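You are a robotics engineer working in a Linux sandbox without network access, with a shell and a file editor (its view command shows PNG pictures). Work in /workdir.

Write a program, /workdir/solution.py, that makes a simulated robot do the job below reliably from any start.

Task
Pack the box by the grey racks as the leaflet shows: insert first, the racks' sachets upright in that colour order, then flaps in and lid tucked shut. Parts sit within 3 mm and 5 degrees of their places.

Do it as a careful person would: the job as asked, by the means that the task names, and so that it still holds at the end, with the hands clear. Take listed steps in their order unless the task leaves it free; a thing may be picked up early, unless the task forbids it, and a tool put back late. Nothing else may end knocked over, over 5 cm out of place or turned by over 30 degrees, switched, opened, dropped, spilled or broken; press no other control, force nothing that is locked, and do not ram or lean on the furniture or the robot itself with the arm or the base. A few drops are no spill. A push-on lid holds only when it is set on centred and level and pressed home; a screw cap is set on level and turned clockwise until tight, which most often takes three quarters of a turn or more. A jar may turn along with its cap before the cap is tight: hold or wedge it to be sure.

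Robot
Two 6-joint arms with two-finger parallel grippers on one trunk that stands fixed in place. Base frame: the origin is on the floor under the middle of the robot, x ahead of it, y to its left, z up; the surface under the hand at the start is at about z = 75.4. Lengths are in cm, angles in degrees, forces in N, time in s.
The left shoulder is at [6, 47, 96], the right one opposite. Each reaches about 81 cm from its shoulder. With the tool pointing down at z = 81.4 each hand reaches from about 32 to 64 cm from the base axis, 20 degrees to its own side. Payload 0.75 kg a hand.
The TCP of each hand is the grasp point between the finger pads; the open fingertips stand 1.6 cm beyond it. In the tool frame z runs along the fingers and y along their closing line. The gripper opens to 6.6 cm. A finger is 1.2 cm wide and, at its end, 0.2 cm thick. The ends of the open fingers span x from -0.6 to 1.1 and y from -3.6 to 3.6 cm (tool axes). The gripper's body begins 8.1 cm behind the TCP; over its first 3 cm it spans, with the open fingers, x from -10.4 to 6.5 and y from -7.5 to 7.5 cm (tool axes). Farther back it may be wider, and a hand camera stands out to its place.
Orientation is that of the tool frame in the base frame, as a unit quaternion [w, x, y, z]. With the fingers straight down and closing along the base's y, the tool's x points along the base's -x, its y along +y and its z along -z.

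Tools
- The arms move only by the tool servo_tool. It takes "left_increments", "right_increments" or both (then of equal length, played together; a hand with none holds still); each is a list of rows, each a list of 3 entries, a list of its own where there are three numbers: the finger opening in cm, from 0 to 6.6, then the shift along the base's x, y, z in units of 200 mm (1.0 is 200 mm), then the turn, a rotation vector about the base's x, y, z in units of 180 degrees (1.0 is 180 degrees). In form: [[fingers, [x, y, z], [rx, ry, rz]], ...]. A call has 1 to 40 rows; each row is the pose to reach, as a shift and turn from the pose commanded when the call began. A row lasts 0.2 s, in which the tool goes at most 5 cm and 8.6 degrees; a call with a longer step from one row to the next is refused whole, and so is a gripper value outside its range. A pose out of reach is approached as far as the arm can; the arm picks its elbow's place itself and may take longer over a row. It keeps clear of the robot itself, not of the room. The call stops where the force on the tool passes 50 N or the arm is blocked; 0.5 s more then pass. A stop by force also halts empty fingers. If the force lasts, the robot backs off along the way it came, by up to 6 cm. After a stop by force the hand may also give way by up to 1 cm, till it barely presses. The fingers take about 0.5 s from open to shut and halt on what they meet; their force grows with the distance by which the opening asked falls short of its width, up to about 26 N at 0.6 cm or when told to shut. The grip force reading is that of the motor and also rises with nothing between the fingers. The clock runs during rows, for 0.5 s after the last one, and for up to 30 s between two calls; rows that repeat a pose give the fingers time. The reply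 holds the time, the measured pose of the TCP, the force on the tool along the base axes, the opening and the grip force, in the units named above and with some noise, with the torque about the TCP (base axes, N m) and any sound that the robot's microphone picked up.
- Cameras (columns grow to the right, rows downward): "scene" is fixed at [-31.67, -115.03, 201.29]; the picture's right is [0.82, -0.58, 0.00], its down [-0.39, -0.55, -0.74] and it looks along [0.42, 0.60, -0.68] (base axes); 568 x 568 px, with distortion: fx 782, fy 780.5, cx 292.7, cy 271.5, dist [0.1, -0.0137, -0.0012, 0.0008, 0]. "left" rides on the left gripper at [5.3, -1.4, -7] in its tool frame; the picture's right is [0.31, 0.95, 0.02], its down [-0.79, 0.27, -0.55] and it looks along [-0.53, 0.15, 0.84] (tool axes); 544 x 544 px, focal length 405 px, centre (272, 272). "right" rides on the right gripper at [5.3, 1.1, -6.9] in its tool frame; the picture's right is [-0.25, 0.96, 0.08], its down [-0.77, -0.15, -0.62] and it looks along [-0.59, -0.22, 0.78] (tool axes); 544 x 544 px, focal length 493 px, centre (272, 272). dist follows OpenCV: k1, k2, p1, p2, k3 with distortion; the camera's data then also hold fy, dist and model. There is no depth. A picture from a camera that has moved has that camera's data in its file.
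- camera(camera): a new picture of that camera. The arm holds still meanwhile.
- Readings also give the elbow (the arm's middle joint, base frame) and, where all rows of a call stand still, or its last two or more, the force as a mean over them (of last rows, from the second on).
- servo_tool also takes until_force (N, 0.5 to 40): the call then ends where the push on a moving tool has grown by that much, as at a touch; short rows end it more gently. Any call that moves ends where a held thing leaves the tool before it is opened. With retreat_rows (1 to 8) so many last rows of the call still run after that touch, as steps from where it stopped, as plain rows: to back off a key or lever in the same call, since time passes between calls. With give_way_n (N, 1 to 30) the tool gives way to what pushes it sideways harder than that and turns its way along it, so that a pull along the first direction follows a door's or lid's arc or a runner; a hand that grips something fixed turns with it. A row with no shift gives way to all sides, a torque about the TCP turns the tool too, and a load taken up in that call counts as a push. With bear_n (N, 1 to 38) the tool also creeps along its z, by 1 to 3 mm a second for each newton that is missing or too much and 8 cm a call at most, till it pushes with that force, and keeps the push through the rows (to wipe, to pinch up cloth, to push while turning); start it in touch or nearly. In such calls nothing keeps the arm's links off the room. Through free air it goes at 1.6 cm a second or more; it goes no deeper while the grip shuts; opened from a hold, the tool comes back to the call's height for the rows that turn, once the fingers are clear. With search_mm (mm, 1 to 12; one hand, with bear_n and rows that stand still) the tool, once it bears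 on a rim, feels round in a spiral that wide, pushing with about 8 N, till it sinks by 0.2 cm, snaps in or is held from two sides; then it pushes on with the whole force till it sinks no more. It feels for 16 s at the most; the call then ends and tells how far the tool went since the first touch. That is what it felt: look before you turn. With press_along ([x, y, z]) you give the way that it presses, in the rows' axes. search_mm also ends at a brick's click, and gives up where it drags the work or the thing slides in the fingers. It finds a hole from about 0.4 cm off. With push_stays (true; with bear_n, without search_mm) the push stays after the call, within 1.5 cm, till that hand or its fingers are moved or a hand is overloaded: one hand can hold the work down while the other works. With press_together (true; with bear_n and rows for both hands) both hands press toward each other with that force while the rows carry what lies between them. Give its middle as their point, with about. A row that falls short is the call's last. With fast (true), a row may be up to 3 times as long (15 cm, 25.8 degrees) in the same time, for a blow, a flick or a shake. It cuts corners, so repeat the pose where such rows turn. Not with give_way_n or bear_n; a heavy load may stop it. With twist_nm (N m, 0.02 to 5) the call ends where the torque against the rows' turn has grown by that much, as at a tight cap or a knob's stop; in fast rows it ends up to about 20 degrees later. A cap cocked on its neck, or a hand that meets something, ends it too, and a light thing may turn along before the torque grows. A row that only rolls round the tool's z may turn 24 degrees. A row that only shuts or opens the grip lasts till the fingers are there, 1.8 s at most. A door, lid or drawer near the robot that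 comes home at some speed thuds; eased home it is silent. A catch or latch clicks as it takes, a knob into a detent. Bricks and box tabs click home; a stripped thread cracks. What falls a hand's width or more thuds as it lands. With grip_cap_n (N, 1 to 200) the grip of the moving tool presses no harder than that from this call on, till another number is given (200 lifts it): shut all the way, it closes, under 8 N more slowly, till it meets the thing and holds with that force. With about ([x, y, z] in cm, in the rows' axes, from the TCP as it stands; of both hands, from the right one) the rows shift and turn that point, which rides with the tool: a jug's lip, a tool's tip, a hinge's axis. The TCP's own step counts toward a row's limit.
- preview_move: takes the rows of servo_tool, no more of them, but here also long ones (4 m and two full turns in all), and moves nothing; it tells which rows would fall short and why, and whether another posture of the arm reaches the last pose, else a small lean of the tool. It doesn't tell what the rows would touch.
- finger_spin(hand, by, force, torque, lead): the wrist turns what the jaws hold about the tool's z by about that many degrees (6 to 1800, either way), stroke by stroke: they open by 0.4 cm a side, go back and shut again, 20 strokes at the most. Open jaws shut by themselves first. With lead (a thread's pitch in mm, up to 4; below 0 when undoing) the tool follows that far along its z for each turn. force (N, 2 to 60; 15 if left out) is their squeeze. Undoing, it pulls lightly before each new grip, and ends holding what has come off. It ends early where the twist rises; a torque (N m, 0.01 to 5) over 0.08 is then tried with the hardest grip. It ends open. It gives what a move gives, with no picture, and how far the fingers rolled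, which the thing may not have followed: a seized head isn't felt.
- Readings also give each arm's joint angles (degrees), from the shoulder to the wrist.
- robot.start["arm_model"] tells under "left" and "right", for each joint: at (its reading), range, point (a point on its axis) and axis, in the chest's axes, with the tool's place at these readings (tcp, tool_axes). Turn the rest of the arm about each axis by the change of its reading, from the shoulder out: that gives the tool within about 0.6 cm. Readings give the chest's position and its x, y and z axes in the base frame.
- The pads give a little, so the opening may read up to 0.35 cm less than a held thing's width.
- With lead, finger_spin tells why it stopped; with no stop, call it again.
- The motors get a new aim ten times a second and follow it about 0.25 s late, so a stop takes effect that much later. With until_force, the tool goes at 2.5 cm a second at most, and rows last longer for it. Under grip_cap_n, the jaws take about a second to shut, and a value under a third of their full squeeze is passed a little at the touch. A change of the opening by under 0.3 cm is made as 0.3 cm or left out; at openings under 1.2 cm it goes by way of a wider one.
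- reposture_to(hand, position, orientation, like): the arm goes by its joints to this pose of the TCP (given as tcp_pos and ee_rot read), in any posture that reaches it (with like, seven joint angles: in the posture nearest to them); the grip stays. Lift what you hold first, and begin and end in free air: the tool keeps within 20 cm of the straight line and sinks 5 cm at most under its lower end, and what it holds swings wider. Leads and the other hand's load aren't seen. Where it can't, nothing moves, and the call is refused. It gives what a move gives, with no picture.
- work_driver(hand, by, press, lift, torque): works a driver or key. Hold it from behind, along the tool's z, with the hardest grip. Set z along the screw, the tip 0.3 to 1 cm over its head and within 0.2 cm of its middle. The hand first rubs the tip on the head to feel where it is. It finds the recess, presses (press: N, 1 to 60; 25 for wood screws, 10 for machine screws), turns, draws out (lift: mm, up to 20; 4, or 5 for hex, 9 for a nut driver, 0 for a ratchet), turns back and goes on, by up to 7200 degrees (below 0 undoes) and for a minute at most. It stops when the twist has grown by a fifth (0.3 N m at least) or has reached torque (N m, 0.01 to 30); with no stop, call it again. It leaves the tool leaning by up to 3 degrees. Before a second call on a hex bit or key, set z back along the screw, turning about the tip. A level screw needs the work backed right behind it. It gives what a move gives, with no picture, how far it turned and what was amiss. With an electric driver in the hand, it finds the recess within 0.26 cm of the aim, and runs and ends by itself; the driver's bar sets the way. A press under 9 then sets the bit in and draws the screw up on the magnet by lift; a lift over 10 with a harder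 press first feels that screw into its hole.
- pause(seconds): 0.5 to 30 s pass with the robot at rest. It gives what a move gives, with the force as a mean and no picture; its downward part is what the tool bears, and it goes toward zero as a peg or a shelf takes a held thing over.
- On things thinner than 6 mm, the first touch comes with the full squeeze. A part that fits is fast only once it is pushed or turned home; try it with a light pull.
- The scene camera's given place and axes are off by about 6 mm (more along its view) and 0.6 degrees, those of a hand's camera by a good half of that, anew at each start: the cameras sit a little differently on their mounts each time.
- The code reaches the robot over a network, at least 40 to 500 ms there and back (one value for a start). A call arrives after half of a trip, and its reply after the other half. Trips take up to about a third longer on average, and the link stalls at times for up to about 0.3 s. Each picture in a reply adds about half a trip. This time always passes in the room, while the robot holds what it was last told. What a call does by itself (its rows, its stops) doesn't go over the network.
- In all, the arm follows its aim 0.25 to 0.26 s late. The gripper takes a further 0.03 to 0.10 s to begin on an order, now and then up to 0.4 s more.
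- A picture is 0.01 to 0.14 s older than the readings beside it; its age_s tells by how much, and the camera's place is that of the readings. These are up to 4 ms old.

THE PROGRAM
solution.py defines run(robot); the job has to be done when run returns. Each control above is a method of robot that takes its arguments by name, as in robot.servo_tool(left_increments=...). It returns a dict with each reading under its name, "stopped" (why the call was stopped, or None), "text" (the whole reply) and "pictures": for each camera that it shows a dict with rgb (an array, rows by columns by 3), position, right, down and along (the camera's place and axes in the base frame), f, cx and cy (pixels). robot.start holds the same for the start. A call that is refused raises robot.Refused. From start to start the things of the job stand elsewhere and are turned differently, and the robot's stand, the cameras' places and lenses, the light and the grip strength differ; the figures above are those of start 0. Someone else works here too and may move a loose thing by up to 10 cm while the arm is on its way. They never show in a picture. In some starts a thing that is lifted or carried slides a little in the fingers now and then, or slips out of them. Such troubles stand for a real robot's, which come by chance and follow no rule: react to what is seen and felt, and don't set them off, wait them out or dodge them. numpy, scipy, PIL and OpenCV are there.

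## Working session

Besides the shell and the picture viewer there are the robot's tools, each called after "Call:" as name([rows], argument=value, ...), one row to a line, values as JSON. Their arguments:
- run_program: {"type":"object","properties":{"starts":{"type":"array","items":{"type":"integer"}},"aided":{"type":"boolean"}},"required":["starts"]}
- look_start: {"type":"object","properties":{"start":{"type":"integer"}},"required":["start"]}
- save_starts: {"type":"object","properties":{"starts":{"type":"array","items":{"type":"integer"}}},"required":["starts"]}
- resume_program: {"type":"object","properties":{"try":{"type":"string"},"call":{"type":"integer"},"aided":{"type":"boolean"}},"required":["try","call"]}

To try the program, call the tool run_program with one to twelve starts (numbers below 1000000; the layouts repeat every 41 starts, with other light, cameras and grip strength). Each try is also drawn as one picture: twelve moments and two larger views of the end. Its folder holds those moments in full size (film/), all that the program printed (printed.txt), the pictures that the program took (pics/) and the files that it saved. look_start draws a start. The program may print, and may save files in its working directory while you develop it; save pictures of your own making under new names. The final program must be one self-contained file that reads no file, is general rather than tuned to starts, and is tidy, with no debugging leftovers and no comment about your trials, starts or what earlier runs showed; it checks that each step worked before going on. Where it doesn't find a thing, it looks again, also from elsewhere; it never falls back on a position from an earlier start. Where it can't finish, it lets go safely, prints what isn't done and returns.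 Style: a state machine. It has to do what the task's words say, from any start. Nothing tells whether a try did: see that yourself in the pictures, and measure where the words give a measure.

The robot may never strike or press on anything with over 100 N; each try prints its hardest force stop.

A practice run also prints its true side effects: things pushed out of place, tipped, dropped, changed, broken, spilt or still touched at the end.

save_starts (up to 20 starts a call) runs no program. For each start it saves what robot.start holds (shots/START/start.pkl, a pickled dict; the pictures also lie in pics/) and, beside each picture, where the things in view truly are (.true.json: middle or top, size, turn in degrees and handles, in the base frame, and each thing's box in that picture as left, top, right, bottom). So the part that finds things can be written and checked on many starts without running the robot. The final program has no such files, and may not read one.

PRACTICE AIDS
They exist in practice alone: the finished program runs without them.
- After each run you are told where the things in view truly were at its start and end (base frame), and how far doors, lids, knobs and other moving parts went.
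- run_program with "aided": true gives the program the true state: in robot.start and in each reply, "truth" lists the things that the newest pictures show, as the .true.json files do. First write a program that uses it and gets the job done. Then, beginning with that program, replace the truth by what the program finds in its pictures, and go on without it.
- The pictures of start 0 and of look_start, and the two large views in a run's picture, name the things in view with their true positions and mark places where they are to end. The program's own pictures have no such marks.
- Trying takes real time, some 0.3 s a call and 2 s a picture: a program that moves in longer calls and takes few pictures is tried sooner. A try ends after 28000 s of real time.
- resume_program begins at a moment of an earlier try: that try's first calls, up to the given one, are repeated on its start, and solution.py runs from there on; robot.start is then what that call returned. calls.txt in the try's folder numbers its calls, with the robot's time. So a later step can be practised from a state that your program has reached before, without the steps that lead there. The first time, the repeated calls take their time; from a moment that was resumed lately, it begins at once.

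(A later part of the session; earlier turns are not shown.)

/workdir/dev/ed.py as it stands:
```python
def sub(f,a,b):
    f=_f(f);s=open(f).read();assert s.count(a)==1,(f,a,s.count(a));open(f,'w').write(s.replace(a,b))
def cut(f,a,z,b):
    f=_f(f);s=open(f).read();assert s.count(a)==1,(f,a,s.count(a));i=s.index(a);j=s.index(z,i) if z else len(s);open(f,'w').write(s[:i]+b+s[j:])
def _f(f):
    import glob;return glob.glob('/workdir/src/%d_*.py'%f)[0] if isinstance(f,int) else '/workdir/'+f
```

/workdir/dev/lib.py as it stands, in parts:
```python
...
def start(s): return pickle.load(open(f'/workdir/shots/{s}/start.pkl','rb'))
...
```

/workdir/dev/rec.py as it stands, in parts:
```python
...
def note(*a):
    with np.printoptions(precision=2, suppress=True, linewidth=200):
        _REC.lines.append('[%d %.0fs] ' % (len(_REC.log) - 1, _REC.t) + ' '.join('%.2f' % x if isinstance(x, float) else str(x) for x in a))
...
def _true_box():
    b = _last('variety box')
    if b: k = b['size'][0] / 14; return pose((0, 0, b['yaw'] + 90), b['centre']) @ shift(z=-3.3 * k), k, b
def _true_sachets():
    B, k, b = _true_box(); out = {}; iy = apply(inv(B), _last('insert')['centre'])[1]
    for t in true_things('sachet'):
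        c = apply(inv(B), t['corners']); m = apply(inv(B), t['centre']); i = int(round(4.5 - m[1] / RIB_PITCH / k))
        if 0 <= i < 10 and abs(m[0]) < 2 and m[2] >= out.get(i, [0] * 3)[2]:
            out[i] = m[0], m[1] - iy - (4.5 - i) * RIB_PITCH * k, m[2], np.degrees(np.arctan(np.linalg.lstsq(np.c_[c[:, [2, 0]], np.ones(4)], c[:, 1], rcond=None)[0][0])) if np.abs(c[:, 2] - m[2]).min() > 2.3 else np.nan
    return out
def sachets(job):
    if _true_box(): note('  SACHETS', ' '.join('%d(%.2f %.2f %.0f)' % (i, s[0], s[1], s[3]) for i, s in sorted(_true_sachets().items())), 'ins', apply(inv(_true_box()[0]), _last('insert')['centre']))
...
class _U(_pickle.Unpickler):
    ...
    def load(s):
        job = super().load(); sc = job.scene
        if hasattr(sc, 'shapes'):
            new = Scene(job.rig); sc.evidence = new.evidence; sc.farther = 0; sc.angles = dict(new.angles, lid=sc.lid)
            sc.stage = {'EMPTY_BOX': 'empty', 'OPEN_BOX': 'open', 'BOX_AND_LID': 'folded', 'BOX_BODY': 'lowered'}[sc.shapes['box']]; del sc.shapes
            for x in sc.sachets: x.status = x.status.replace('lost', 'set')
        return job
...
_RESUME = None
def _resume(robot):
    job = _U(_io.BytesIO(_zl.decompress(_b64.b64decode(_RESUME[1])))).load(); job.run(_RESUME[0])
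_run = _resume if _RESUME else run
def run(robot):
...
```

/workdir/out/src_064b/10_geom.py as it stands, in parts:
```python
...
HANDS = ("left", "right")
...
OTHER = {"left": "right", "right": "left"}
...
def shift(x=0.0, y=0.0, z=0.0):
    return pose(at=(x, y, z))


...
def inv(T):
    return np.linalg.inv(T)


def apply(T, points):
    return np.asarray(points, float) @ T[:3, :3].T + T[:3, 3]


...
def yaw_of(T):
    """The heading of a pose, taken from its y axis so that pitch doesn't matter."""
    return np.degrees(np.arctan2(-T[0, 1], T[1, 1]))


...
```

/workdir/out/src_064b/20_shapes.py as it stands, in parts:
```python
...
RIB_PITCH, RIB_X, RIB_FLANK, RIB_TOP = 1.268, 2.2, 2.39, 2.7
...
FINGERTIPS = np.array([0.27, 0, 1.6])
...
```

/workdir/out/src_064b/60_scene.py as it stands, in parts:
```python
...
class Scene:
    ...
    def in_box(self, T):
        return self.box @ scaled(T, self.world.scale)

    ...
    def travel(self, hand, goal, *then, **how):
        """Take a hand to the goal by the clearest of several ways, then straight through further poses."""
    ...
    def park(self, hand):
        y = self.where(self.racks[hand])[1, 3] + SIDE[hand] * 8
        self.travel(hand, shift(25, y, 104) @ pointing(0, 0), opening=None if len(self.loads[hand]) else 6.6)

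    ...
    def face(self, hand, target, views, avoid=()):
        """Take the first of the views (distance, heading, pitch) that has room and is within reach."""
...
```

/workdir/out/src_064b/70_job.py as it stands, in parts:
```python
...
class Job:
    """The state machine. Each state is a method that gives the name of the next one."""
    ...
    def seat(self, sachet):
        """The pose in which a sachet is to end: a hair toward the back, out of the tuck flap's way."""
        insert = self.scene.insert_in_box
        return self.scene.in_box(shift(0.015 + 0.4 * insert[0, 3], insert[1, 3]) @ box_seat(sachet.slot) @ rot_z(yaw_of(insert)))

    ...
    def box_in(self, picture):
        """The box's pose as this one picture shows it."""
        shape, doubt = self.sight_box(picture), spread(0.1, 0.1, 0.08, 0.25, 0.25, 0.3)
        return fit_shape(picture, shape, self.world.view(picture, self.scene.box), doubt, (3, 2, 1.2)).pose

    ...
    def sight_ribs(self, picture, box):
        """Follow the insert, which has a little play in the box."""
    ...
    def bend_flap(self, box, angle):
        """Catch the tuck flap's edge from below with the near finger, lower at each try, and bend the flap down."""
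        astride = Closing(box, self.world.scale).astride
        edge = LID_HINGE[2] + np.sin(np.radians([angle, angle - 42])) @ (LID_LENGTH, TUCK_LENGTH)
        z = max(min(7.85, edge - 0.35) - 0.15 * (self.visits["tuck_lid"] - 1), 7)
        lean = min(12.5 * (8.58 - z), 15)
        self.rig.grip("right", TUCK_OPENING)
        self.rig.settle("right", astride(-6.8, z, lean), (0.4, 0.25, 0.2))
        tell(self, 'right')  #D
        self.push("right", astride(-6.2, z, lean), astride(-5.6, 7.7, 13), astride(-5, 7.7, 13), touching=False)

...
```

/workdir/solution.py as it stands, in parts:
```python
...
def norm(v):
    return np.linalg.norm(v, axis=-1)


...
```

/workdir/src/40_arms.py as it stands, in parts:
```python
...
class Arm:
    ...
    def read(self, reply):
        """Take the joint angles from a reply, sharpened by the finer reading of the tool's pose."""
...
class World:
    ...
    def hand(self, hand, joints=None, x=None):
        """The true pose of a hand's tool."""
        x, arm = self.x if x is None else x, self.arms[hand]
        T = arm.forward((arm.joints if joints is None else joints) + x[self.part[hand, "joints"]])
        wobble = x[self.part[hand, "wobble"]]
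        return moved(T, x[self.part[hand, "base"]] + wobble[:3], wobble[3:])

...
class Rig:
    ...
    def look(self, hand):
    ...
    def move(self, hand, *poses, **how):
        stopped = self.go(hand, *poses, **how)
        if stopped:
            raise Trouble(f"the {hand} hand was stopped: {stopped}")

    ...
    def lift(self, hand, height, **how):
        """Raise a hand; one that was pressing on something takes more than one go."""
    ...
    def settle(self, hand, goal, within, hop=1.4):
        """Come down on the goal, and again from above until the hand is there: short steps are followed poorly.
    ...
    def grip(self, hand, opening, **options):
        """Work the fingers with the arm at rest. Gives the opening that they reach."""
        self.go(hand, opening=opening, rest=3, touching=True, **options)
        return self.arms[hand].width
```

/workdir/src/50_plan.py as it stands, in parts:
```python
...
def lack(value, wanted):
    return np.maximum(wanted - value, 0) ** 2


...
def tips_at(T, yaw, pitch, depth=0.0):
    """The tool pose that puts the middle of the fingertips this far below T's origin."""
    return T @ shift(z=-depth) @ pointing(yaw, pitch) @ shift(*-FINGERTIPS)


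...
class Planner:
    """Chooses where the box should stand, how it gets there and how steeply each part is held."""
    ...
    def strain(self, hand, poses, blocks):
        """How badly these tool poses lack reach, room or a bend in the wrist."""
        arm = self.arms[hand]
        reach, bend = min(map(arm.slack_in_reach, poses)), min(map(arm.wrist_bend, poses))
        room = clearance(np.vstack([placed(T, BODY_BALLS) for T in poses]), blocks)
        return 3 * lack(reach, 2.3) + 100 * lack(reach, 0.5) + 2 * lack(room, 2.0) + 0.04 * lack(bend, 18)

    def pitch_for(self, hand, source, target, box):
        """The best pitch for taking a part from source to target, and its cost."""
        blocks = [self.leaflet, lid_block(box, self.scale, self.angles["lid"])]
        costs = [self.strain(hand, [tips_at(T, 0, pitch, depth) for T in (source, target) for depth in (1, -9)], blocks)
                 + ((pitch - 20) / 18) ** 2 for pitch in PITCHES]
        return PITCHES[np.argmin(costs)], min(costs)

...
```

View /workdir/out/m.png

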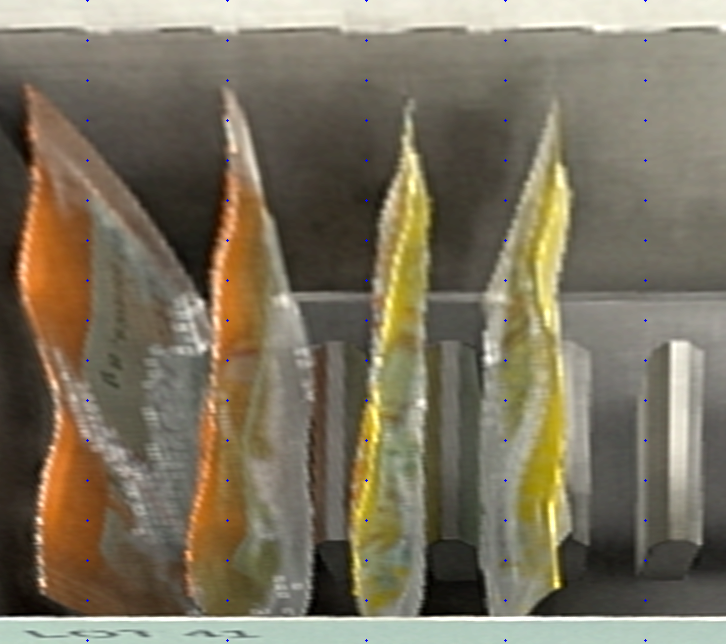

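```bash
cd /workdir && cat > dev/leans.py <<'E'
import sys,glob,pickle,numpy as np,re
d=sorted(glob.glob('/workdir/runs/'+sys.argv[1]+'*'))[0];L=pickle.load(open(d+'/log.pkl','rb'));N=open(d+'/notes.txt').read()
S={int(c):s for c,s in re.findall(r'\[(\d+) \d+s\] == (\w+ ?\d?)',N)};st='';last=np.full(10,99.)
a0,a1=(int(v) for v in (sys.argv[2:4] or (0,9999)))
for c,(n,kw,r) in enumerate(L):
    T=r.get('truth') or [];b=[t for t in T if t['name']=='variety box']
    if b and a0<=c<=a1:
        b=b[0];k=b['size'][0]/14;a=np.radians(b['yaw']+90);R=np.array([[np.cos(a),-np.sin(a),0],[np.sin(a),np.cos(a),0],[0,0,1]]);now=last.copy()
        for t in T:
            if t['name'].endswith('sachet'):
                C=(np.array(t['corners']+[t['centre']])-b['centre'])@R;i=int(round(4.5-C[4,1]/1.268/k))
                if 0<=i<10 and abs(C[4,0])<2 and abs(C[4,2])<.7:
                    c4=C[:4];now[i]=np.degrees(np.linalg.lstsq(np.c_[c4[:,[2,0]],np.ones(4)],c4[:,1],rcond=None)[0][0]) if np.abs(c4[:,2]-C[4,2]).min()>2.3 else 0
        ch=np.abs(now-last)>1.2
        if ch.any(): print(c,'%.0fs'%r.get('time_s',0),st[:3]+st[-1],*['%d:%.0f'%(i,now[i]) for i in np.flatnonzero(ch)],end=' | ');last[ch]=now[ch]
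    st=S.get(c,st)
print('END',last.round())
E
for s in 242 244 237 250; do python3 dev/leans.py 064_start$s; echo; done
```

```text
103 174s set0 0:0 | 105 178s rel0 0:-4 | 135 225s set1 0:0 1:0 | 136 227s set1 1:-5 | 137 229s rel1 0:7 | 166 275s set2 2:0 | 167 277s rel2 1:0 2:-4 | 196 324s set3 3:-7 | 197 326s rel3 2:0 | 198 327s rel3 2:-4 | 226 374s set4 3:0 4:0 | 228 378s rel4 3:6 | 257 426s set5 4:-3 5:0 | 259 429s rel5 4:0 5:-6 | 310 511s set6 6:-4 | 311 513s set6 6:-5 | 340 556s set7 7:0 | 343 560s rel7 6:-2 | 372 606s set8 8:0 | 374 610s set8 6:-4 7:2 | 375 611s rel8 7:6 8:-4 | 404 656s set9 8:0 9:0 | 405 658s rel9 2:-5 7:4 8:8 9:5 | 421 698s fols 5:-7 | 469 814s tucd 0:9 | END [ 9.  0. -5.  6.  0. -7. -4.  4.  8.  5.]

103 205s set0 0:0 | 104 207s rel0 0:-6 | 133 262s set1 0:0 1:-6 | 134 264s set1 1:-4 | 135 266s set1 0:5 1:0 | 137 270s rel1 0:8 1:-6 | 168 326s set2 2:-4 | 169 328s rel2 1:0 2:-5 | 200 384s set3 2:0 3:0 | 201 386s set3 3:-3 | 202 388s set3 3:-5 | 203 390s rel3 2:4 3:-7 | 233 442s set4 3:-6 4:-4 | 234 444s rel4 3:0 4:-3 | 263 495s set5 5:-6 | 264 497s rel5 4:2 | 293 548s set6 5:0 6:0 | 295 552s set6 5:-5 | 296 554s rel6 5:0 6:-6 | 312 582s ret6 6:0 | 355 649s set7 7:0 | 359 656s rel7 6:6 7:-5 | 360 658s rel7 6:0 | 388 708s set8 7:0 8:-4 | 419 763s set9 8:0 9:5 | 420 765s set9 8:5 9:6 | 421 767s rel9 8:9 | 439 816s fols 9:7 | 440 819s fols 4:0 | 450 853s lowd 1:-4 | 458 873s lowd 1:-6 2:6 | 488 934s tucd 6:6 | 498 961s pred 8:8 | END [ 8. -6.  6.  0.  0.  0.  6.  0.  8.  7.]

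108 198s set0 0:0 | 109 200s rel0 0:-5 | 138 253s set1 1:-4 | 139 254s rel1 1:-6 | 168 305s set2 2:0 | 169 307s rel2 1:0 | 198 360s set3 3:-6 | 228 413s set4 4:0 | 229 414s rel4 3:0 | 259 467s set5 5:-5 | 260 468s rel5 5:-7 | 289 520s set6 5:0 6:0 | 290 522s set6 5:-4 6:-3 | 292 525s rel6 5:4 | 293 527s rel6 5:0 6:-5 | 343 616s set7 7:-6 | 345 619s rel7 6:0 | 374 671s set8 7:0 8:0 | 377 676s rel8 8:-7 | 406 727s set9 8:0 9:0 | 407 728s rel9 8:7 9:8 | 425 779s fols 1:-3 | 437 817s lowd 1:-5 | 445 840s lowd 0:-6 3:-5 | 458 874s tucd 1:-7 | END [-6. -7.  0. -5.  0.  0.  0.  0.  7.  8.]

104 209s set0 0:0 | 105 211s set0 0:-5 | 106 212s rel0 0:-7 | 135 271s set1 0:-4 1:0 | 136 273s set1 0:0 | 137 274s set1 1:-5 | 138 276s set1 0:5 1:0 | 139 278s set1 0:3 | 140 280s rel1 0:6 1:-7 | 169 336s set2 1:0 2:0 | 199 393s set3 3:0 | 203 400s rel3 2:4 3:-6 | 204 402s rel3 2:0 | 233 457s set4 4:0 | 234 458s rel4 3:0 | 264 517s set5 5:0 | 266 520s rel5 4:6 5:-6 | 295 576s set6 6:0 | 296 578s rel6 5:0 6:-4 | 325 630s set7 7:0 | 326 632s rel7 6:0 7:-7 | 395 791s set8 7:0 8:0 | 396 793s rel8 7:13 8:8 | 397 795s rel8 7:9 | 425 844s set9 9:0 | 429 851s rel9 0:3 1:-7 2:-4 3:-6 5:-5 6:-5 8:9 9:9 | 445 894s fols 4:4 | 457 932s lowd 0:0 | 458 938s lowd 0:2 | 486 1007s tucd 0:0 | 488 1009s tucd 0:2 | 490 1011s tucd 0:0 | 494 1016s tucd 3:-7 5:-7 9:7 | 503 1042s pred 0:2 4:6 | 504 1044s pred 0:0 | END [ 0. -7. -4. -7.  6. -7. -5.  9.  9.  7.]
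```

```bash
cd /workdir && python3 - <<'E'
exec(open('dev/ed.py').read())
sub(50,'0.04 * lack(bend, 18)','0.15 * lack(bend, 7)')
sub(70,'lean = min(12.5 * (8.58 - z), 15)','lean = min(10 * (8.95 - z), 15)')
E
cat dev/build.py dev/x_noclose.py; grep -n "== check_flaps" runs/064_start2{42,44,37,50}/notes.txt | awk 'NR%2==1'
cat > dev/x_spread.py <<'E'

def _leans(job,tag):
    T=_true_sachets();note('  LEAN',tag,' '.join('%d:%.1f/%.2f'%(i,T[i][3],T[i][1]) for i in sorted(T)),_true_box()[2]['centre'][:2])
def _views(self,hand):
    scene=self.scene
    for y in (-6,0,6):
        scene.face(hand,scene.in_box(shift(0,y,6.2))[:3,3],[(d,yaw_of(scene.box),p) for p in range(-15,50,10) for d in (18,21)])
        picture=scene.look(hand);box=self.box_in(picture);self.sight_ribs(picture,box)
    _leans(self,'view')
def _x(self):
    scene,world=self.scene,self.world;k=world.scale;self.sachet=scene.sachets[9]
    ends=[self.seat(scene.sachets[i]) for i in (0,9)]
    (pitch,_),hand=min(((Planner(scene).pitch_for(h,*ends,scene.box),h) for h in HANDS[::-1]),key=lambda o:o[0][1])
    scene.park(OTHER[hand]);_views(self,hand)
    self.rig.grip(hand,0)
    scene.travel(hand,tips_at(ends[1]@shift(y=1),0,pitch,-5))
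    for rib in range(8,-1,-1):
        mid=self.seat(scene.sachets[rib])@shift(y=-RIB_PITCH*k/2);T=_true_sachets()
        tops=[T[i][1]+2.95*np.radians(np.nan_to_num(T[i][3])) for i in (rib,rib+1)];enter=np.mean(tops)
        note('  RIB',rib,'tops',np.array(tops))
        self.rig.settle(hand,tips_at(mid@shift(y=enter),0,pitch,-0.8),(0.5,0.1,0.3))
        self.rig.move(hand,tips_at(mid@shift(y=enter),0,pitch,0.45),speed=4)
        note('  down',apply(inv(mid)@world.hand(hand),FINGERTIPS))
        self.rig.move(hand,tips_at(mid@shift(y=0.05),0,pitch,0.45),speed=2)
        _,y,z=apply(inv(mid)@world.hand(hand),FINGERTIPS)
        th=0.23+0.43*(-z+0.49*np.sin(np.radians(pitch)))/np.cos(np.radians(pitch+11.5))
        w=2*(RIB_PITCH*k/2+0.22+y-th)
        scene.look(hand);_leans(self,'in')
        got=self.rig.grip(hand,max(w,0.3));_,y2,z2=apply(inv(mid)@world.hand(hand),FINGERTIPS)
        scene.look(hand);note('  y %.2f z %.2f w %.2f got %.2f y %.2f z %.2f  t %.2f %.2f'%(y,z,w,got,y2,z2,y2+got/2+th-RIB_PITCH*k/2,y2-got/2-th+RIB_PITCH*k/2));_leans(self,'open')
        self.rig.lift(hand,2.2,speed=5,rest=0);self.rig.grip(hand,0);_leans(self,'up')
    self.rig.lift(hand,4);_views(self,hand)
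    self.rig.robot.pause(seconds=30);self.rig.robot.pause(seconds=30);scene.look(hand);_leans(self,'later')
    return 'done'
Job.check_flaps=_x
E
```

```text
# build.py [final] | [extra.py ...] [resume RUN CALL [STATE]]
import sys,glob,pickle,zlib,base64
a=sys.argv[1:];s=''.join(open(f).read() for f in sorted(glob.glob('/workdir/src/*.py')))
if a[:1]==['final']: s=''.join(l for l in s.splitlines(True) if not l.rstrip().endswith('#D'))
else:
    while a and a[0].endswith('.py'): s+='\n\n'+open(a.pop(0)).read()
    r=open('/workdir/dev/rec.py').read()
    if a:
        st,b=pickle.load(open(glob.glob('/workdir/runs/'+a[1]+'*')[0]+'/snaps.pkl','rb'))[int(a[2])]
        r=r.replace('_RESUME = None','_RESUME = (%r, %r)'%((a[3:]+[st])[0],base64.b64encode(zlib.compress(b))))
    s+=r
compile(s,'solution.py','exec');open('/workdir/solution.py','w').write(s)
def _stop(self):
    self.scene.park('right'); self.scene.locate('box', 'left', 24, yaw_of(self.scene.box), -12); sachets(self); return 'done'
Job.check_flaps = _stop
runs/064_start242/notes.txt:386:[413 668s] == check_flaps
runs/064_start244/notes.txt:406:[429 778s] == check_flaps
runs/064_start237/notes.txt:387:[415 740s] == check_flaps
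runs/064_start250/notes.txt:405:[437 862s] == check_flaps
```

```bash
cd /workdir && cat > dev/build.py <<'E'
# build.py [final] | [extra.py ...] [RUN:CALL[:STATE] ...]   (several moments: the nearest by time is taken)
import sys,glob,pickle,zlib,base64
a=sys.argv[1:];s=''.join(open(f).read() for f in sorted(glob.glob('/workdir/src/*.py')))
if a[:1]==['final']: s=''.join(l for l in s.splitlines(True) if not l.rstrip().endswith('#D'))
else:
    while a and a[0].endswith('.py'): s+='\n\n'+open(a.pop(0)).read()
    r=open('/workdir/dev/rec.py').read();R=[]
    for item in a:
        run,call,*state=item.split(':');d=glob.glob('/workdir/runs/'+run+'*')[0]
        st,b=pickle.load(open(d+'/snaps.pkl','rb'))[int(call)];t=pickle.load(open(d+'/log.pkl','rb'))[int(call)][2]['time_s']
        R.append((t,(state+[st])[0],base64.b64encode(zlib.compress(b))))
    if R: r=r.replace('_RESUME = None','_RESUME = %r'%R)
    s+=r
compile(s,'solution.py','exec');open('/workdir/solution.py','w').write(s)
E
python3 - <<'E'
exec(open('/workdir/dev/ed.py').read())
sub('dev/rec.py',"    job = _U(_io.BytesIO(_zl.decompress(_b64.b64decode(_RESUME[1])))).load(); job.run(_RESUME[0])","    _, state, blob = min(_RESUME, key=lambda m: abs(m[0] - robot.start['time_s']))\n    job = _U(_io.BytesIO(_zl.decompress(_b64.b64decode(blob)))).load(); job.run(state)")
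E
python3 dev/build.py dev/x_spread.py 064_start242:413 064_start244:429 064_start237:415 064_start250:437; ls -la solution.py
```

```text
-rw-r--r-- 1 agent agent 120726 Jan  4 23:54 solution.py
Traceback (most recent call last):
  File "/workdir/dev/build.py", line 10, in <module>
    st,b=pickle.load(open(d+'/snaps.pkl','rb'))[int(call)];t=pickle.load(open(d+'/log.pkl','rb'))[int(call)][2]['time_s']
                                                             ~~~~~~~~~~~~~~~~~~~~~~~~~~~~~~~~~~~~~~~~~~~~~~~~~~^^^^^^^^^^
KeyError: 'time_s'
```

Call:
resume_program(try="064_start242", call=413, aided=true)

```text
start 242: the program ran to its end; ended at 1002 s after 310 calls; force stops 0; side effects: none; picture: runs/065_start242/film.png
truly, at the start (base frame, cm): variety box middle [49.8, 2.3, 78.1], turned -117.0 degrees; slotted insert middle [50.6, 20.3, 76.2], turned -109.0 degrees; orange sachet middle [36.7, 15.4, 78.6]; orange sachet middle [37.3, 18.4, 78.6]; lemon sachet middle [37.8, 21.4, 78.6]; lemon sachet middle [35.2, -27.9, 78.6]; apple sachet middle [35.6, 9.3, 78.6]; apple sachet middle [34.6, -31.0, 78.6]; berry sachet middle [35.5, -21.7, 78.6]; berry sachet middle [36.9, -18.8, 78.6]; grape sachet middle [36.2, 12.3, 78.6]; grape sachet middle [35.8, -24.9, 78.6]; variety box right dust flap middle [46.6, -4.5, 82.5], turned to 118.0 degrees (shut 0.0, open 150.0); sachet rack middle [36.7, 15.4, 76.2], turned -100.0 degrees; variety box left dust flap middle [53.4, 8.9, 82.5], turned to 118.0 degrees (shut 0.0, open 150.0); sachet rack middle [35.8, -24.9, 76.2], turned -100.0 degrees
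truly, at the end (base frame, cm): variety box middle [37.7, -2.1, 78.1], turned -95.0 degrees; orange sachet middle [38.0, 2.3, 78.1]; orange sachet middle [38.2, 3.6, 78.1]; lemon sachet middle [37.9, 0.8, 78.1]; lemon sachet middle [38.0, -0.2, 78.1]; apple sachet middle [37.9, -1.6, 78.1]; apple sachet middle [37.7, -3.0, 78.1]; berry sachet middle [37.4, -5.3, 78.1]; berry sachet middle [37.5, -4.2, 78.1]; grape sachet middle [37.3, -6.5, 78.1]; grape sachet middle [37.2, -7.9, 78.1]; variety box left dust flap middle [38.6, 5.3, 82.5], turned to 118.0 degrees (shut 0.0, open 150.0); variety box right dust flap middle [37.4, -9.7, 82.5], turned to 118.0 degrees (shut 0.0, open 150.0); sachet rack middle [36.7, 15.4, 76.2], turned -100.0 degrees; variety box tuck flap middle [47.1, -2.9, 91.6], turned to 62.0 degrees (shut 10.0, open 80.0); variety box lid middle [45.1, -2.8, 86.2], turned to 115.6 degrees (shut 0.0, open 115.0)
truly, parts that move: variety box right dust flap turns from 0 (shut) to 150 (open) degrees: 118 at the start, 118 to 118 on the way, 118 at the end; variety box left dust flap turns from 0 (shut) to 150 (open) degrees: 118 at the start, 118 to 118 on the way, 118 at the end; variety box tuck flap turns from 10 (shut) to 80 (open) degrees: 62 at the start, 62 to 62 on the way, 62 at the end; variety box lid turns from 0 (shut) to 115 (open) degrees: 115 at the start, 115 to 115.6 on the way, 115.6 at the end
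survey: the left rack can't be found
survey: the left rack can't be found
survey: the left rack can't be found
survey: the left rack can't be found
survey: the left rack can't be found
survey: the left rack can't be found
Not done: the insert isn't in the box; 10 of 10 sachets aren't packed; the lid isn't tucked shut.
```

```bash
cd /workdir && python3 - <<'E'
import pickle
L=pickle.load(open('runs/065_start242/log.pkl','rb'));print([k for k in L[0][2]],L[0][2].get('time_s'))
exec(open('/workdir/dev/ed.py').read())
sub('dev/build.py',"t=pickle.load(open(d+'/log.pkl','rb'))[int(call)][2]['time_s']","t=next(r['left_joint angles']+r['right_joint angles'] for _,_,r in pickle.load(open(d+'/log.pkl','rb'))[int(call)::-1] if 'left_joint angles' in r)")
sub('dev/rec.py',"abs(m[0] - robot.start['time_s'])","norm(m[0] - np.r_[robot.start['left_joint angles'], robot.start['right_joint angles']])")
E
python3 dev/build.py dev/x_spread.py 064_start242:413 064_start244:429 064_start237:415 064_start250:437; ls -la solution.py
```

```text
['stopped', 'text', 'time_s', 'left_tcp_pos', 'left_ee_rot', 'left_wrist_force', 'left_moment', 'left_gripper_width', 'left_grip_force', 'left_joint angles', 'left_elbow', 'right_tcp_pos', 'right_ee_rot', 'right_wrist_force', 'right_moment', 'right_gripper_width', 'right_grip_force', 'right_joint angles', 'right_elbow', 'chest position', 'chest axes', 'taken', 'truth', 'pictures', 'arm_model'] 668.8
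-rw-r--r-- 1 agent agent 196423 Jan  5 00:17 solution.py
```

Call:
resume_program(try="064_start242", call=413, aided=true)

```text
start 242: the program ran to its end; ended at 857 s after 103 calls; force stops 0; side effects: none; picture: runs/066_start242/film.png
truly, at the start (base frame, cm): variety box middle [49.8, 2.3, 78.1], turned -117.0 degrees; slotted insert middle [50.6, 20.3, 76.2], turned -109.0 degrees; orange sachet middle [36.7, 15.4, 78.6]; orange sachet middle [37.3, 18.4, 78.6]; lemon sachet middle [37.8, 21.4, 78.6]; lemon sachet middle [35.2, -27.9, 78.6]; apple sachet middle [35.6, 9.3, 78.6]; apple sachet middle [34.6, -31.0, 78.6]; berry sachet middle [35.5, -21.7, 78.6]; berry sachet middle [36.9, -18.8, 78.6]; grape sachet middle [36.2, 12.3, 78.6]; grape sachet middle [35.8, -24.9, 78.6]; variety box right dust flap middle [46.6, -4.5, 82.5], turned to 118.0 degrees (shut 0.0, open 150.0); sachet rack middle [36.7, 15.4, 76.2], turned -100.0 degrees; variety box left dust flap middle [53.4, 8.9, 82.5], turned to 118.0 degrees (shut 0.0, open 150.0); sachet rack middle [35.8, -24.9, 76.2], turned -100.0 degrees
truly, at the end (base frame, cm): variety box middle [37.8, -2.2, 78.1], turned -95.0 degrees; slotted insert middle [37.7, -2.2, 76.3], turned -96.0 degrees; orange sachet middle [38.2, 2.0, 78.1]; orange sachet middle [38.3, 3.6, 78.1]; lemon sachet middle [38.1, 0.9, 78.1]; lemon sachet middle [38.3, -0.4, 78.1]; apple sachet middle [38.0, -1.8, 78.1]; apple sachet middle [37.8, -3.0, 78.1]; berry sachet middle [37.4, -5.2, 78.0]; berry sachet middle [37.6, -4.1, 78.1]; grape sachet middle [37.3, -6.7, 78.1]; grape sachet middle [37.1, -8.1, 78.1]; variety box left dust flap middle [38.7, 5.3, 82.5], turned to 118.0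 degrees (shut 0.0, open 150.0); variety box lid middle [45.2, -2.8, 86.2], turned to 115.8 degrees (shut 0.0, open 115.0); variety box right dust flap middle [37.4, -9.7, 82.5], turned to 118.0 degrees (shut 0.0, open 150.0); variety box tuck flap middle [47.1, -3.0, 91.6], turned to 62.0 degrees (shut 10.0, open 80.0)
truly, parts that move: variety box right dust flap turns from 0 (shut) to 150 (open) degrees: 118 at the start, 118 to 118 on the way, 118 at the end; variety box left dust flap turns from 0 (shut) to 150 (open) degrees: 118 at the start, 118 to 118 on the way, 118 at the end; variety box lid turns from 0 (shut) to 115 (open) degrees: 115.6 at the start, 115.6 to 115.8 on the way, 115.8 at the end; variety box tuck flap turns from 10 (shut) to 80 (open) degrees: 62 at the start, 62 to 62 on the way, 62 at the end
```

```bash
cd /workdir; grep -v "measure\|settle" runs/066*/notes.txt | cut -c1-190 | sed 's/^\[\([0-9]*\) [0-9]*s\] */\1 /; s/\/-\?0\.[0-9]*//g; s/ [0-9]:/ /g; s/nan/n/g'
```

```text
0 == check_flaps
3 ribs 0.84 55 [-0.13 -0.01 -0.   -0.01 -0.   -0.13]
5 ribs 0.00 0 [0. 0. 0. 0. 0. 0.]
7 ribs 0.00 0 [0. 0. 0. 0. 0. 0.]
7 LEAN view 7.3 n -5.3 5.8 n -6.9 -3.9 3.9 8.4 4.8 [37.7, -2.1]
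9 RIB 8 tops [0.56 0.24]
13 down [ 0.13  0.44 -0.37]
15 LEAN in 7.3 n -5.3 5.8 n -6.9 -3.9 3.9 8.4 n [37.7, -2.1]
17 y 0.09 z -0.43 w 0.74 got 0.67 y 0.09 z -0.43  t 0.37 -0.18
17 LEAN open 7.3 n -5.3 5.8 n -6.9 -3.9 3.9 8.4 -7.9 [37.7, -2.2]
19 LEAN up 7.3 n -5.3 5.8 n -6.9 -3.9 3.9 8.4 -6.8 [37.7, -2.2]
19 RIB 7 tops [0.27 0.56]
22 down [-0.06  0.49 -0.31]
24 LEAN in 6.8 n -5.3 5.8 n -7.4 -4.4 3.9 7.9 -7.4 [37.7, -2.2]
26 y 0.28 z -0.33 w 1.23 got 1.20 y 0.20 z -0.34  t 0.69 -0.28
26 LEAN open 6.8 n -5.3 5.8 n -7.4 -4.4 8.9 n -6.9 [37.7, -2.2]
28 LEAN up 6.8 n -5.3 5.8 n -7.3 -4.4 8.9 n -6.8 [37.7, -2.2]
28 RIB 6 tops [-0.32  0.62]
32 down [-0.04  0.15 -0.32]
34 LEAN in 6.8 n -5.3 5.8 n -7.4 -2.4 10.7 n -7.4 [37.7, -2.2]
36 y 0.13 z -0.42 w 0.84 got 0.79 y 0.07 z -0.55  t 0.40 -0.26
36 LEAN open 6.8 n -5.3 5.8 n -7.4 4.9 n n -7.4 [37.7, -2.2]
38 LEAN up 6.8 n -5.3 5.8 n -7.4 n 7.9 n -7.4 [37.7, -2.2]
38 RIB 5 tops [-0.53  0.  ]
41 down [-0.09 -0.07 -0.25]
43 LEAN in 6.8 n -5.3 5.8 n -4.4 n 8.4 n -7.4 [37.7, -2.2]
45 y 0.08 z -0.44 w 0.71 got 0.65 y 0.07 z -0.52  t 0.34 -0.20
45 LEAN open 6.8 n -5.3 5.8 n n n 8.4 n -7.4 [37.7, -2.2]
47 LEAN up 6.8 n -5.3 5.8 n n 7.4 8.4 n -6.9 [37.7, -2.2]
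47 RIB 4 tops [0.08 0.04]
50 down [-0.07 -0.19 -0.82]
52 LEAN in 6.8 n -5.3 5.8 0.0 -6.3 6.4 8.4 n -6.9 [37.7, -2.2]
54 y 0.15 z -0.52 w 0.77 got 0.79 y 0.41 z -0.29  t 0.79 0.03
54 LEAN open 6.8 n -5.3 5.8 6.3 -6.3 6.4 8.4 n -6.9 [37.7, -2.2]
56 LEAN up 6.8 n -5.3 5.8 5.8 -6.3 6.9 8.4 n -6.9 [37.7, -2.2]
56 RIB 3 tops [0.42 0.48]
59 down [ 0.01  0.32 -0.48]
61 LEAN in 6.8 n -5.3 5.8 n -6.3 6.9 8.4 n -6.9 [37.7, -2.2]
63 y 0.23 z -0.44 w 1.01 got 1.01 y 0.19 z -0.44  t 0.64 -0.26
63 LEAN open 6.8 n -4.8 8.4 -9.8 -6.3 6.9 8.4 n -6.9 [37.7, -2.2]
65 LEAN up 6.8 n -5.3 6.9 -7.8 -6.3 6.9 8.4 n -6.9 [37.7, -2.2]
65 RIB 2 tops [-0.34  0.57]
67 down [-0.1   0.22 -0.21]
69 LEAN in 7.8 n 8.9 9.9 -8.8 -4.4 5.9 8.4 n -7.4 [37.7, -2.2]
71 y 0.02 z -0.56 w 0.47 got 0.41 y 0.02 z -0.59  t 0.24 -0.19
71 LEAN open 7.8 n 8.9 n -8.3 -4.9 5.9 8.4 n -7.4 [37.8, -2.2]
73 LEAN up 8.3 n 9.4 0.4 -7.8 -4.4 5.9 8.9 n -7.4 [37.8, -2.2]
73 RIB 1 tops [0.09 0.63]
77 down [-0.01  0.46 -0.29]
79 LEAN in 8.3 n 9.0 0.4 -7.8 -4.4 5.9 8.9 n -7.4 [37.8, -2.2]
81 y 0.37 z -0.36 w 1.37 got 1.39 y 0.37 z -0.36  t 0.97 -0.23
81 LEAN open 8.3 9.9 n 0.4 -7.8 -4.5 5.9 8.9 n -6.9 [37.8, -2.2]
83 LEAN up 8.3 8.9 n 0.4 -7.8 -4.5 5.9 8.9 n -6.9 [37.8, -2.2]
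83 RIB 0 tops [0.55 0.65]
87 down [-0.07  0.69 -0.37]
89 LEAN in 8.3 n n 0.4 -7.8 -4.5 5.9 8.9 n -6.9 [37.8, -2.2]
91 y 0.16 z -0.44 w 0.86 got 0.79 y 0.17 z -0.43  t 0.51 -0.17
91 LEAN open 8.3 -9.3 n 0.4 -7.8 -4.5 5.9 8.9 n -6.9 [37.8, -2.2]
93 LEAN up 8.3 -7.8 n 0.4 -7.8 -4.5 5.9 8.9 n -6.9 [37.8, -2.2]
96 ribs 0.78 69 [-0.08 -0.09 -0.    0.02  0.    0.04]
98 ribs 0.00 0 [0. 0. 0. 0. 0. 0.]
100 ribs 0.00 0 [0. 0. 0. 0. 0. 0.]
100 LEAN view 8.3 -7.8 n 0.4 -7.8 -4.5 5.9 8.9 n -6.9 [37.8, -2.2]
103 LEAN later 8.3 -7.8 n 0.4 -7.8 -4.5 5.9 8.9 n -6.9 [37.8, -2.2]
103 == done 9 right
103 real 235.11 cpu 1.69
```

```bash
cd /workdir && ls && ls runs | tail -30 && wc src/*.py && ls dev
```

```text
dev
out
pics
runs
shots
solution.py
src
start0
061_start226
061_start227
061_start228
062_start229
062_start230
062_start231
062_start232
062_start233
062_start234
062_start235
062_start236
062_start237
062_start238
062_start239
062_start240
063_start233
064_start233
064_start235
064_start237
064_start239
064_start241
064_start242
064_start243
064_start244
064_start250
064_start258
064_start259
064_start261
065_start242
066_start242
    98    309   2318 src/10_geom.py
   172   1145   8136 src/20_shapes.py
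   333   2074  16672 src/30_vision.py
   355   1982  17108 src/40_arms.py
   227   1544  11690 src/50_plan.py
   344   2175  19089 src/60_scene.py
   706   4005  38409 src/70_job.py
  2235  13234 113422 total
acc.py
an1.py
an10.py
an11.py
an12.py
an13.py
an14.py
an15.py
an16.py
an17.py
an18.py
an19.py
an2.py
an20.py
an21.py
an22.py
an23.py
an24.py
an25.py
an26.py
an27.py
an28.py
an29.py
an3.py
an30.py
an31.py
an32.py
an33.py
an34.py
an35.py
an36.py
an37.py
an38.py
an39.py
an4.py
an40.py
an41.py
an42.py
an43.py
an44.py
an45.py
an46.py
an47.py
an48.py
an49.py
an5.py
an50.py
an51.py
an52.py
an53.py
an54.py
an55.py
an6.py
an7.py
an8.py
an9.py
boxfit.py
build.py
bump.py
calls.py
cams.py
crop.py
dry.py
ed.py
ev.py
ev2.py
ev3.py
fake.py
fing.py
judge.py
kin0.py
leans.py
lib.py
lint.py
mont.py
moves.py
n.sh
nt.sh
ov.py
p_grip.py
p_joint.py
p_stair.py
plantest.py
plantest2.py
probe_lib.py
rec.py
replay.py
show.py
snap.py
t.py
tk.py
tk.sh
tk2.py
truth.py
vis0.py
x1.py
x2.py
x3.py
x4.py
x5.py
x6.py
x7.py
x8.py
x9.py
x_close.py
x_noclose.py
x_onetuck.py
x_spread.py
xl.py
```

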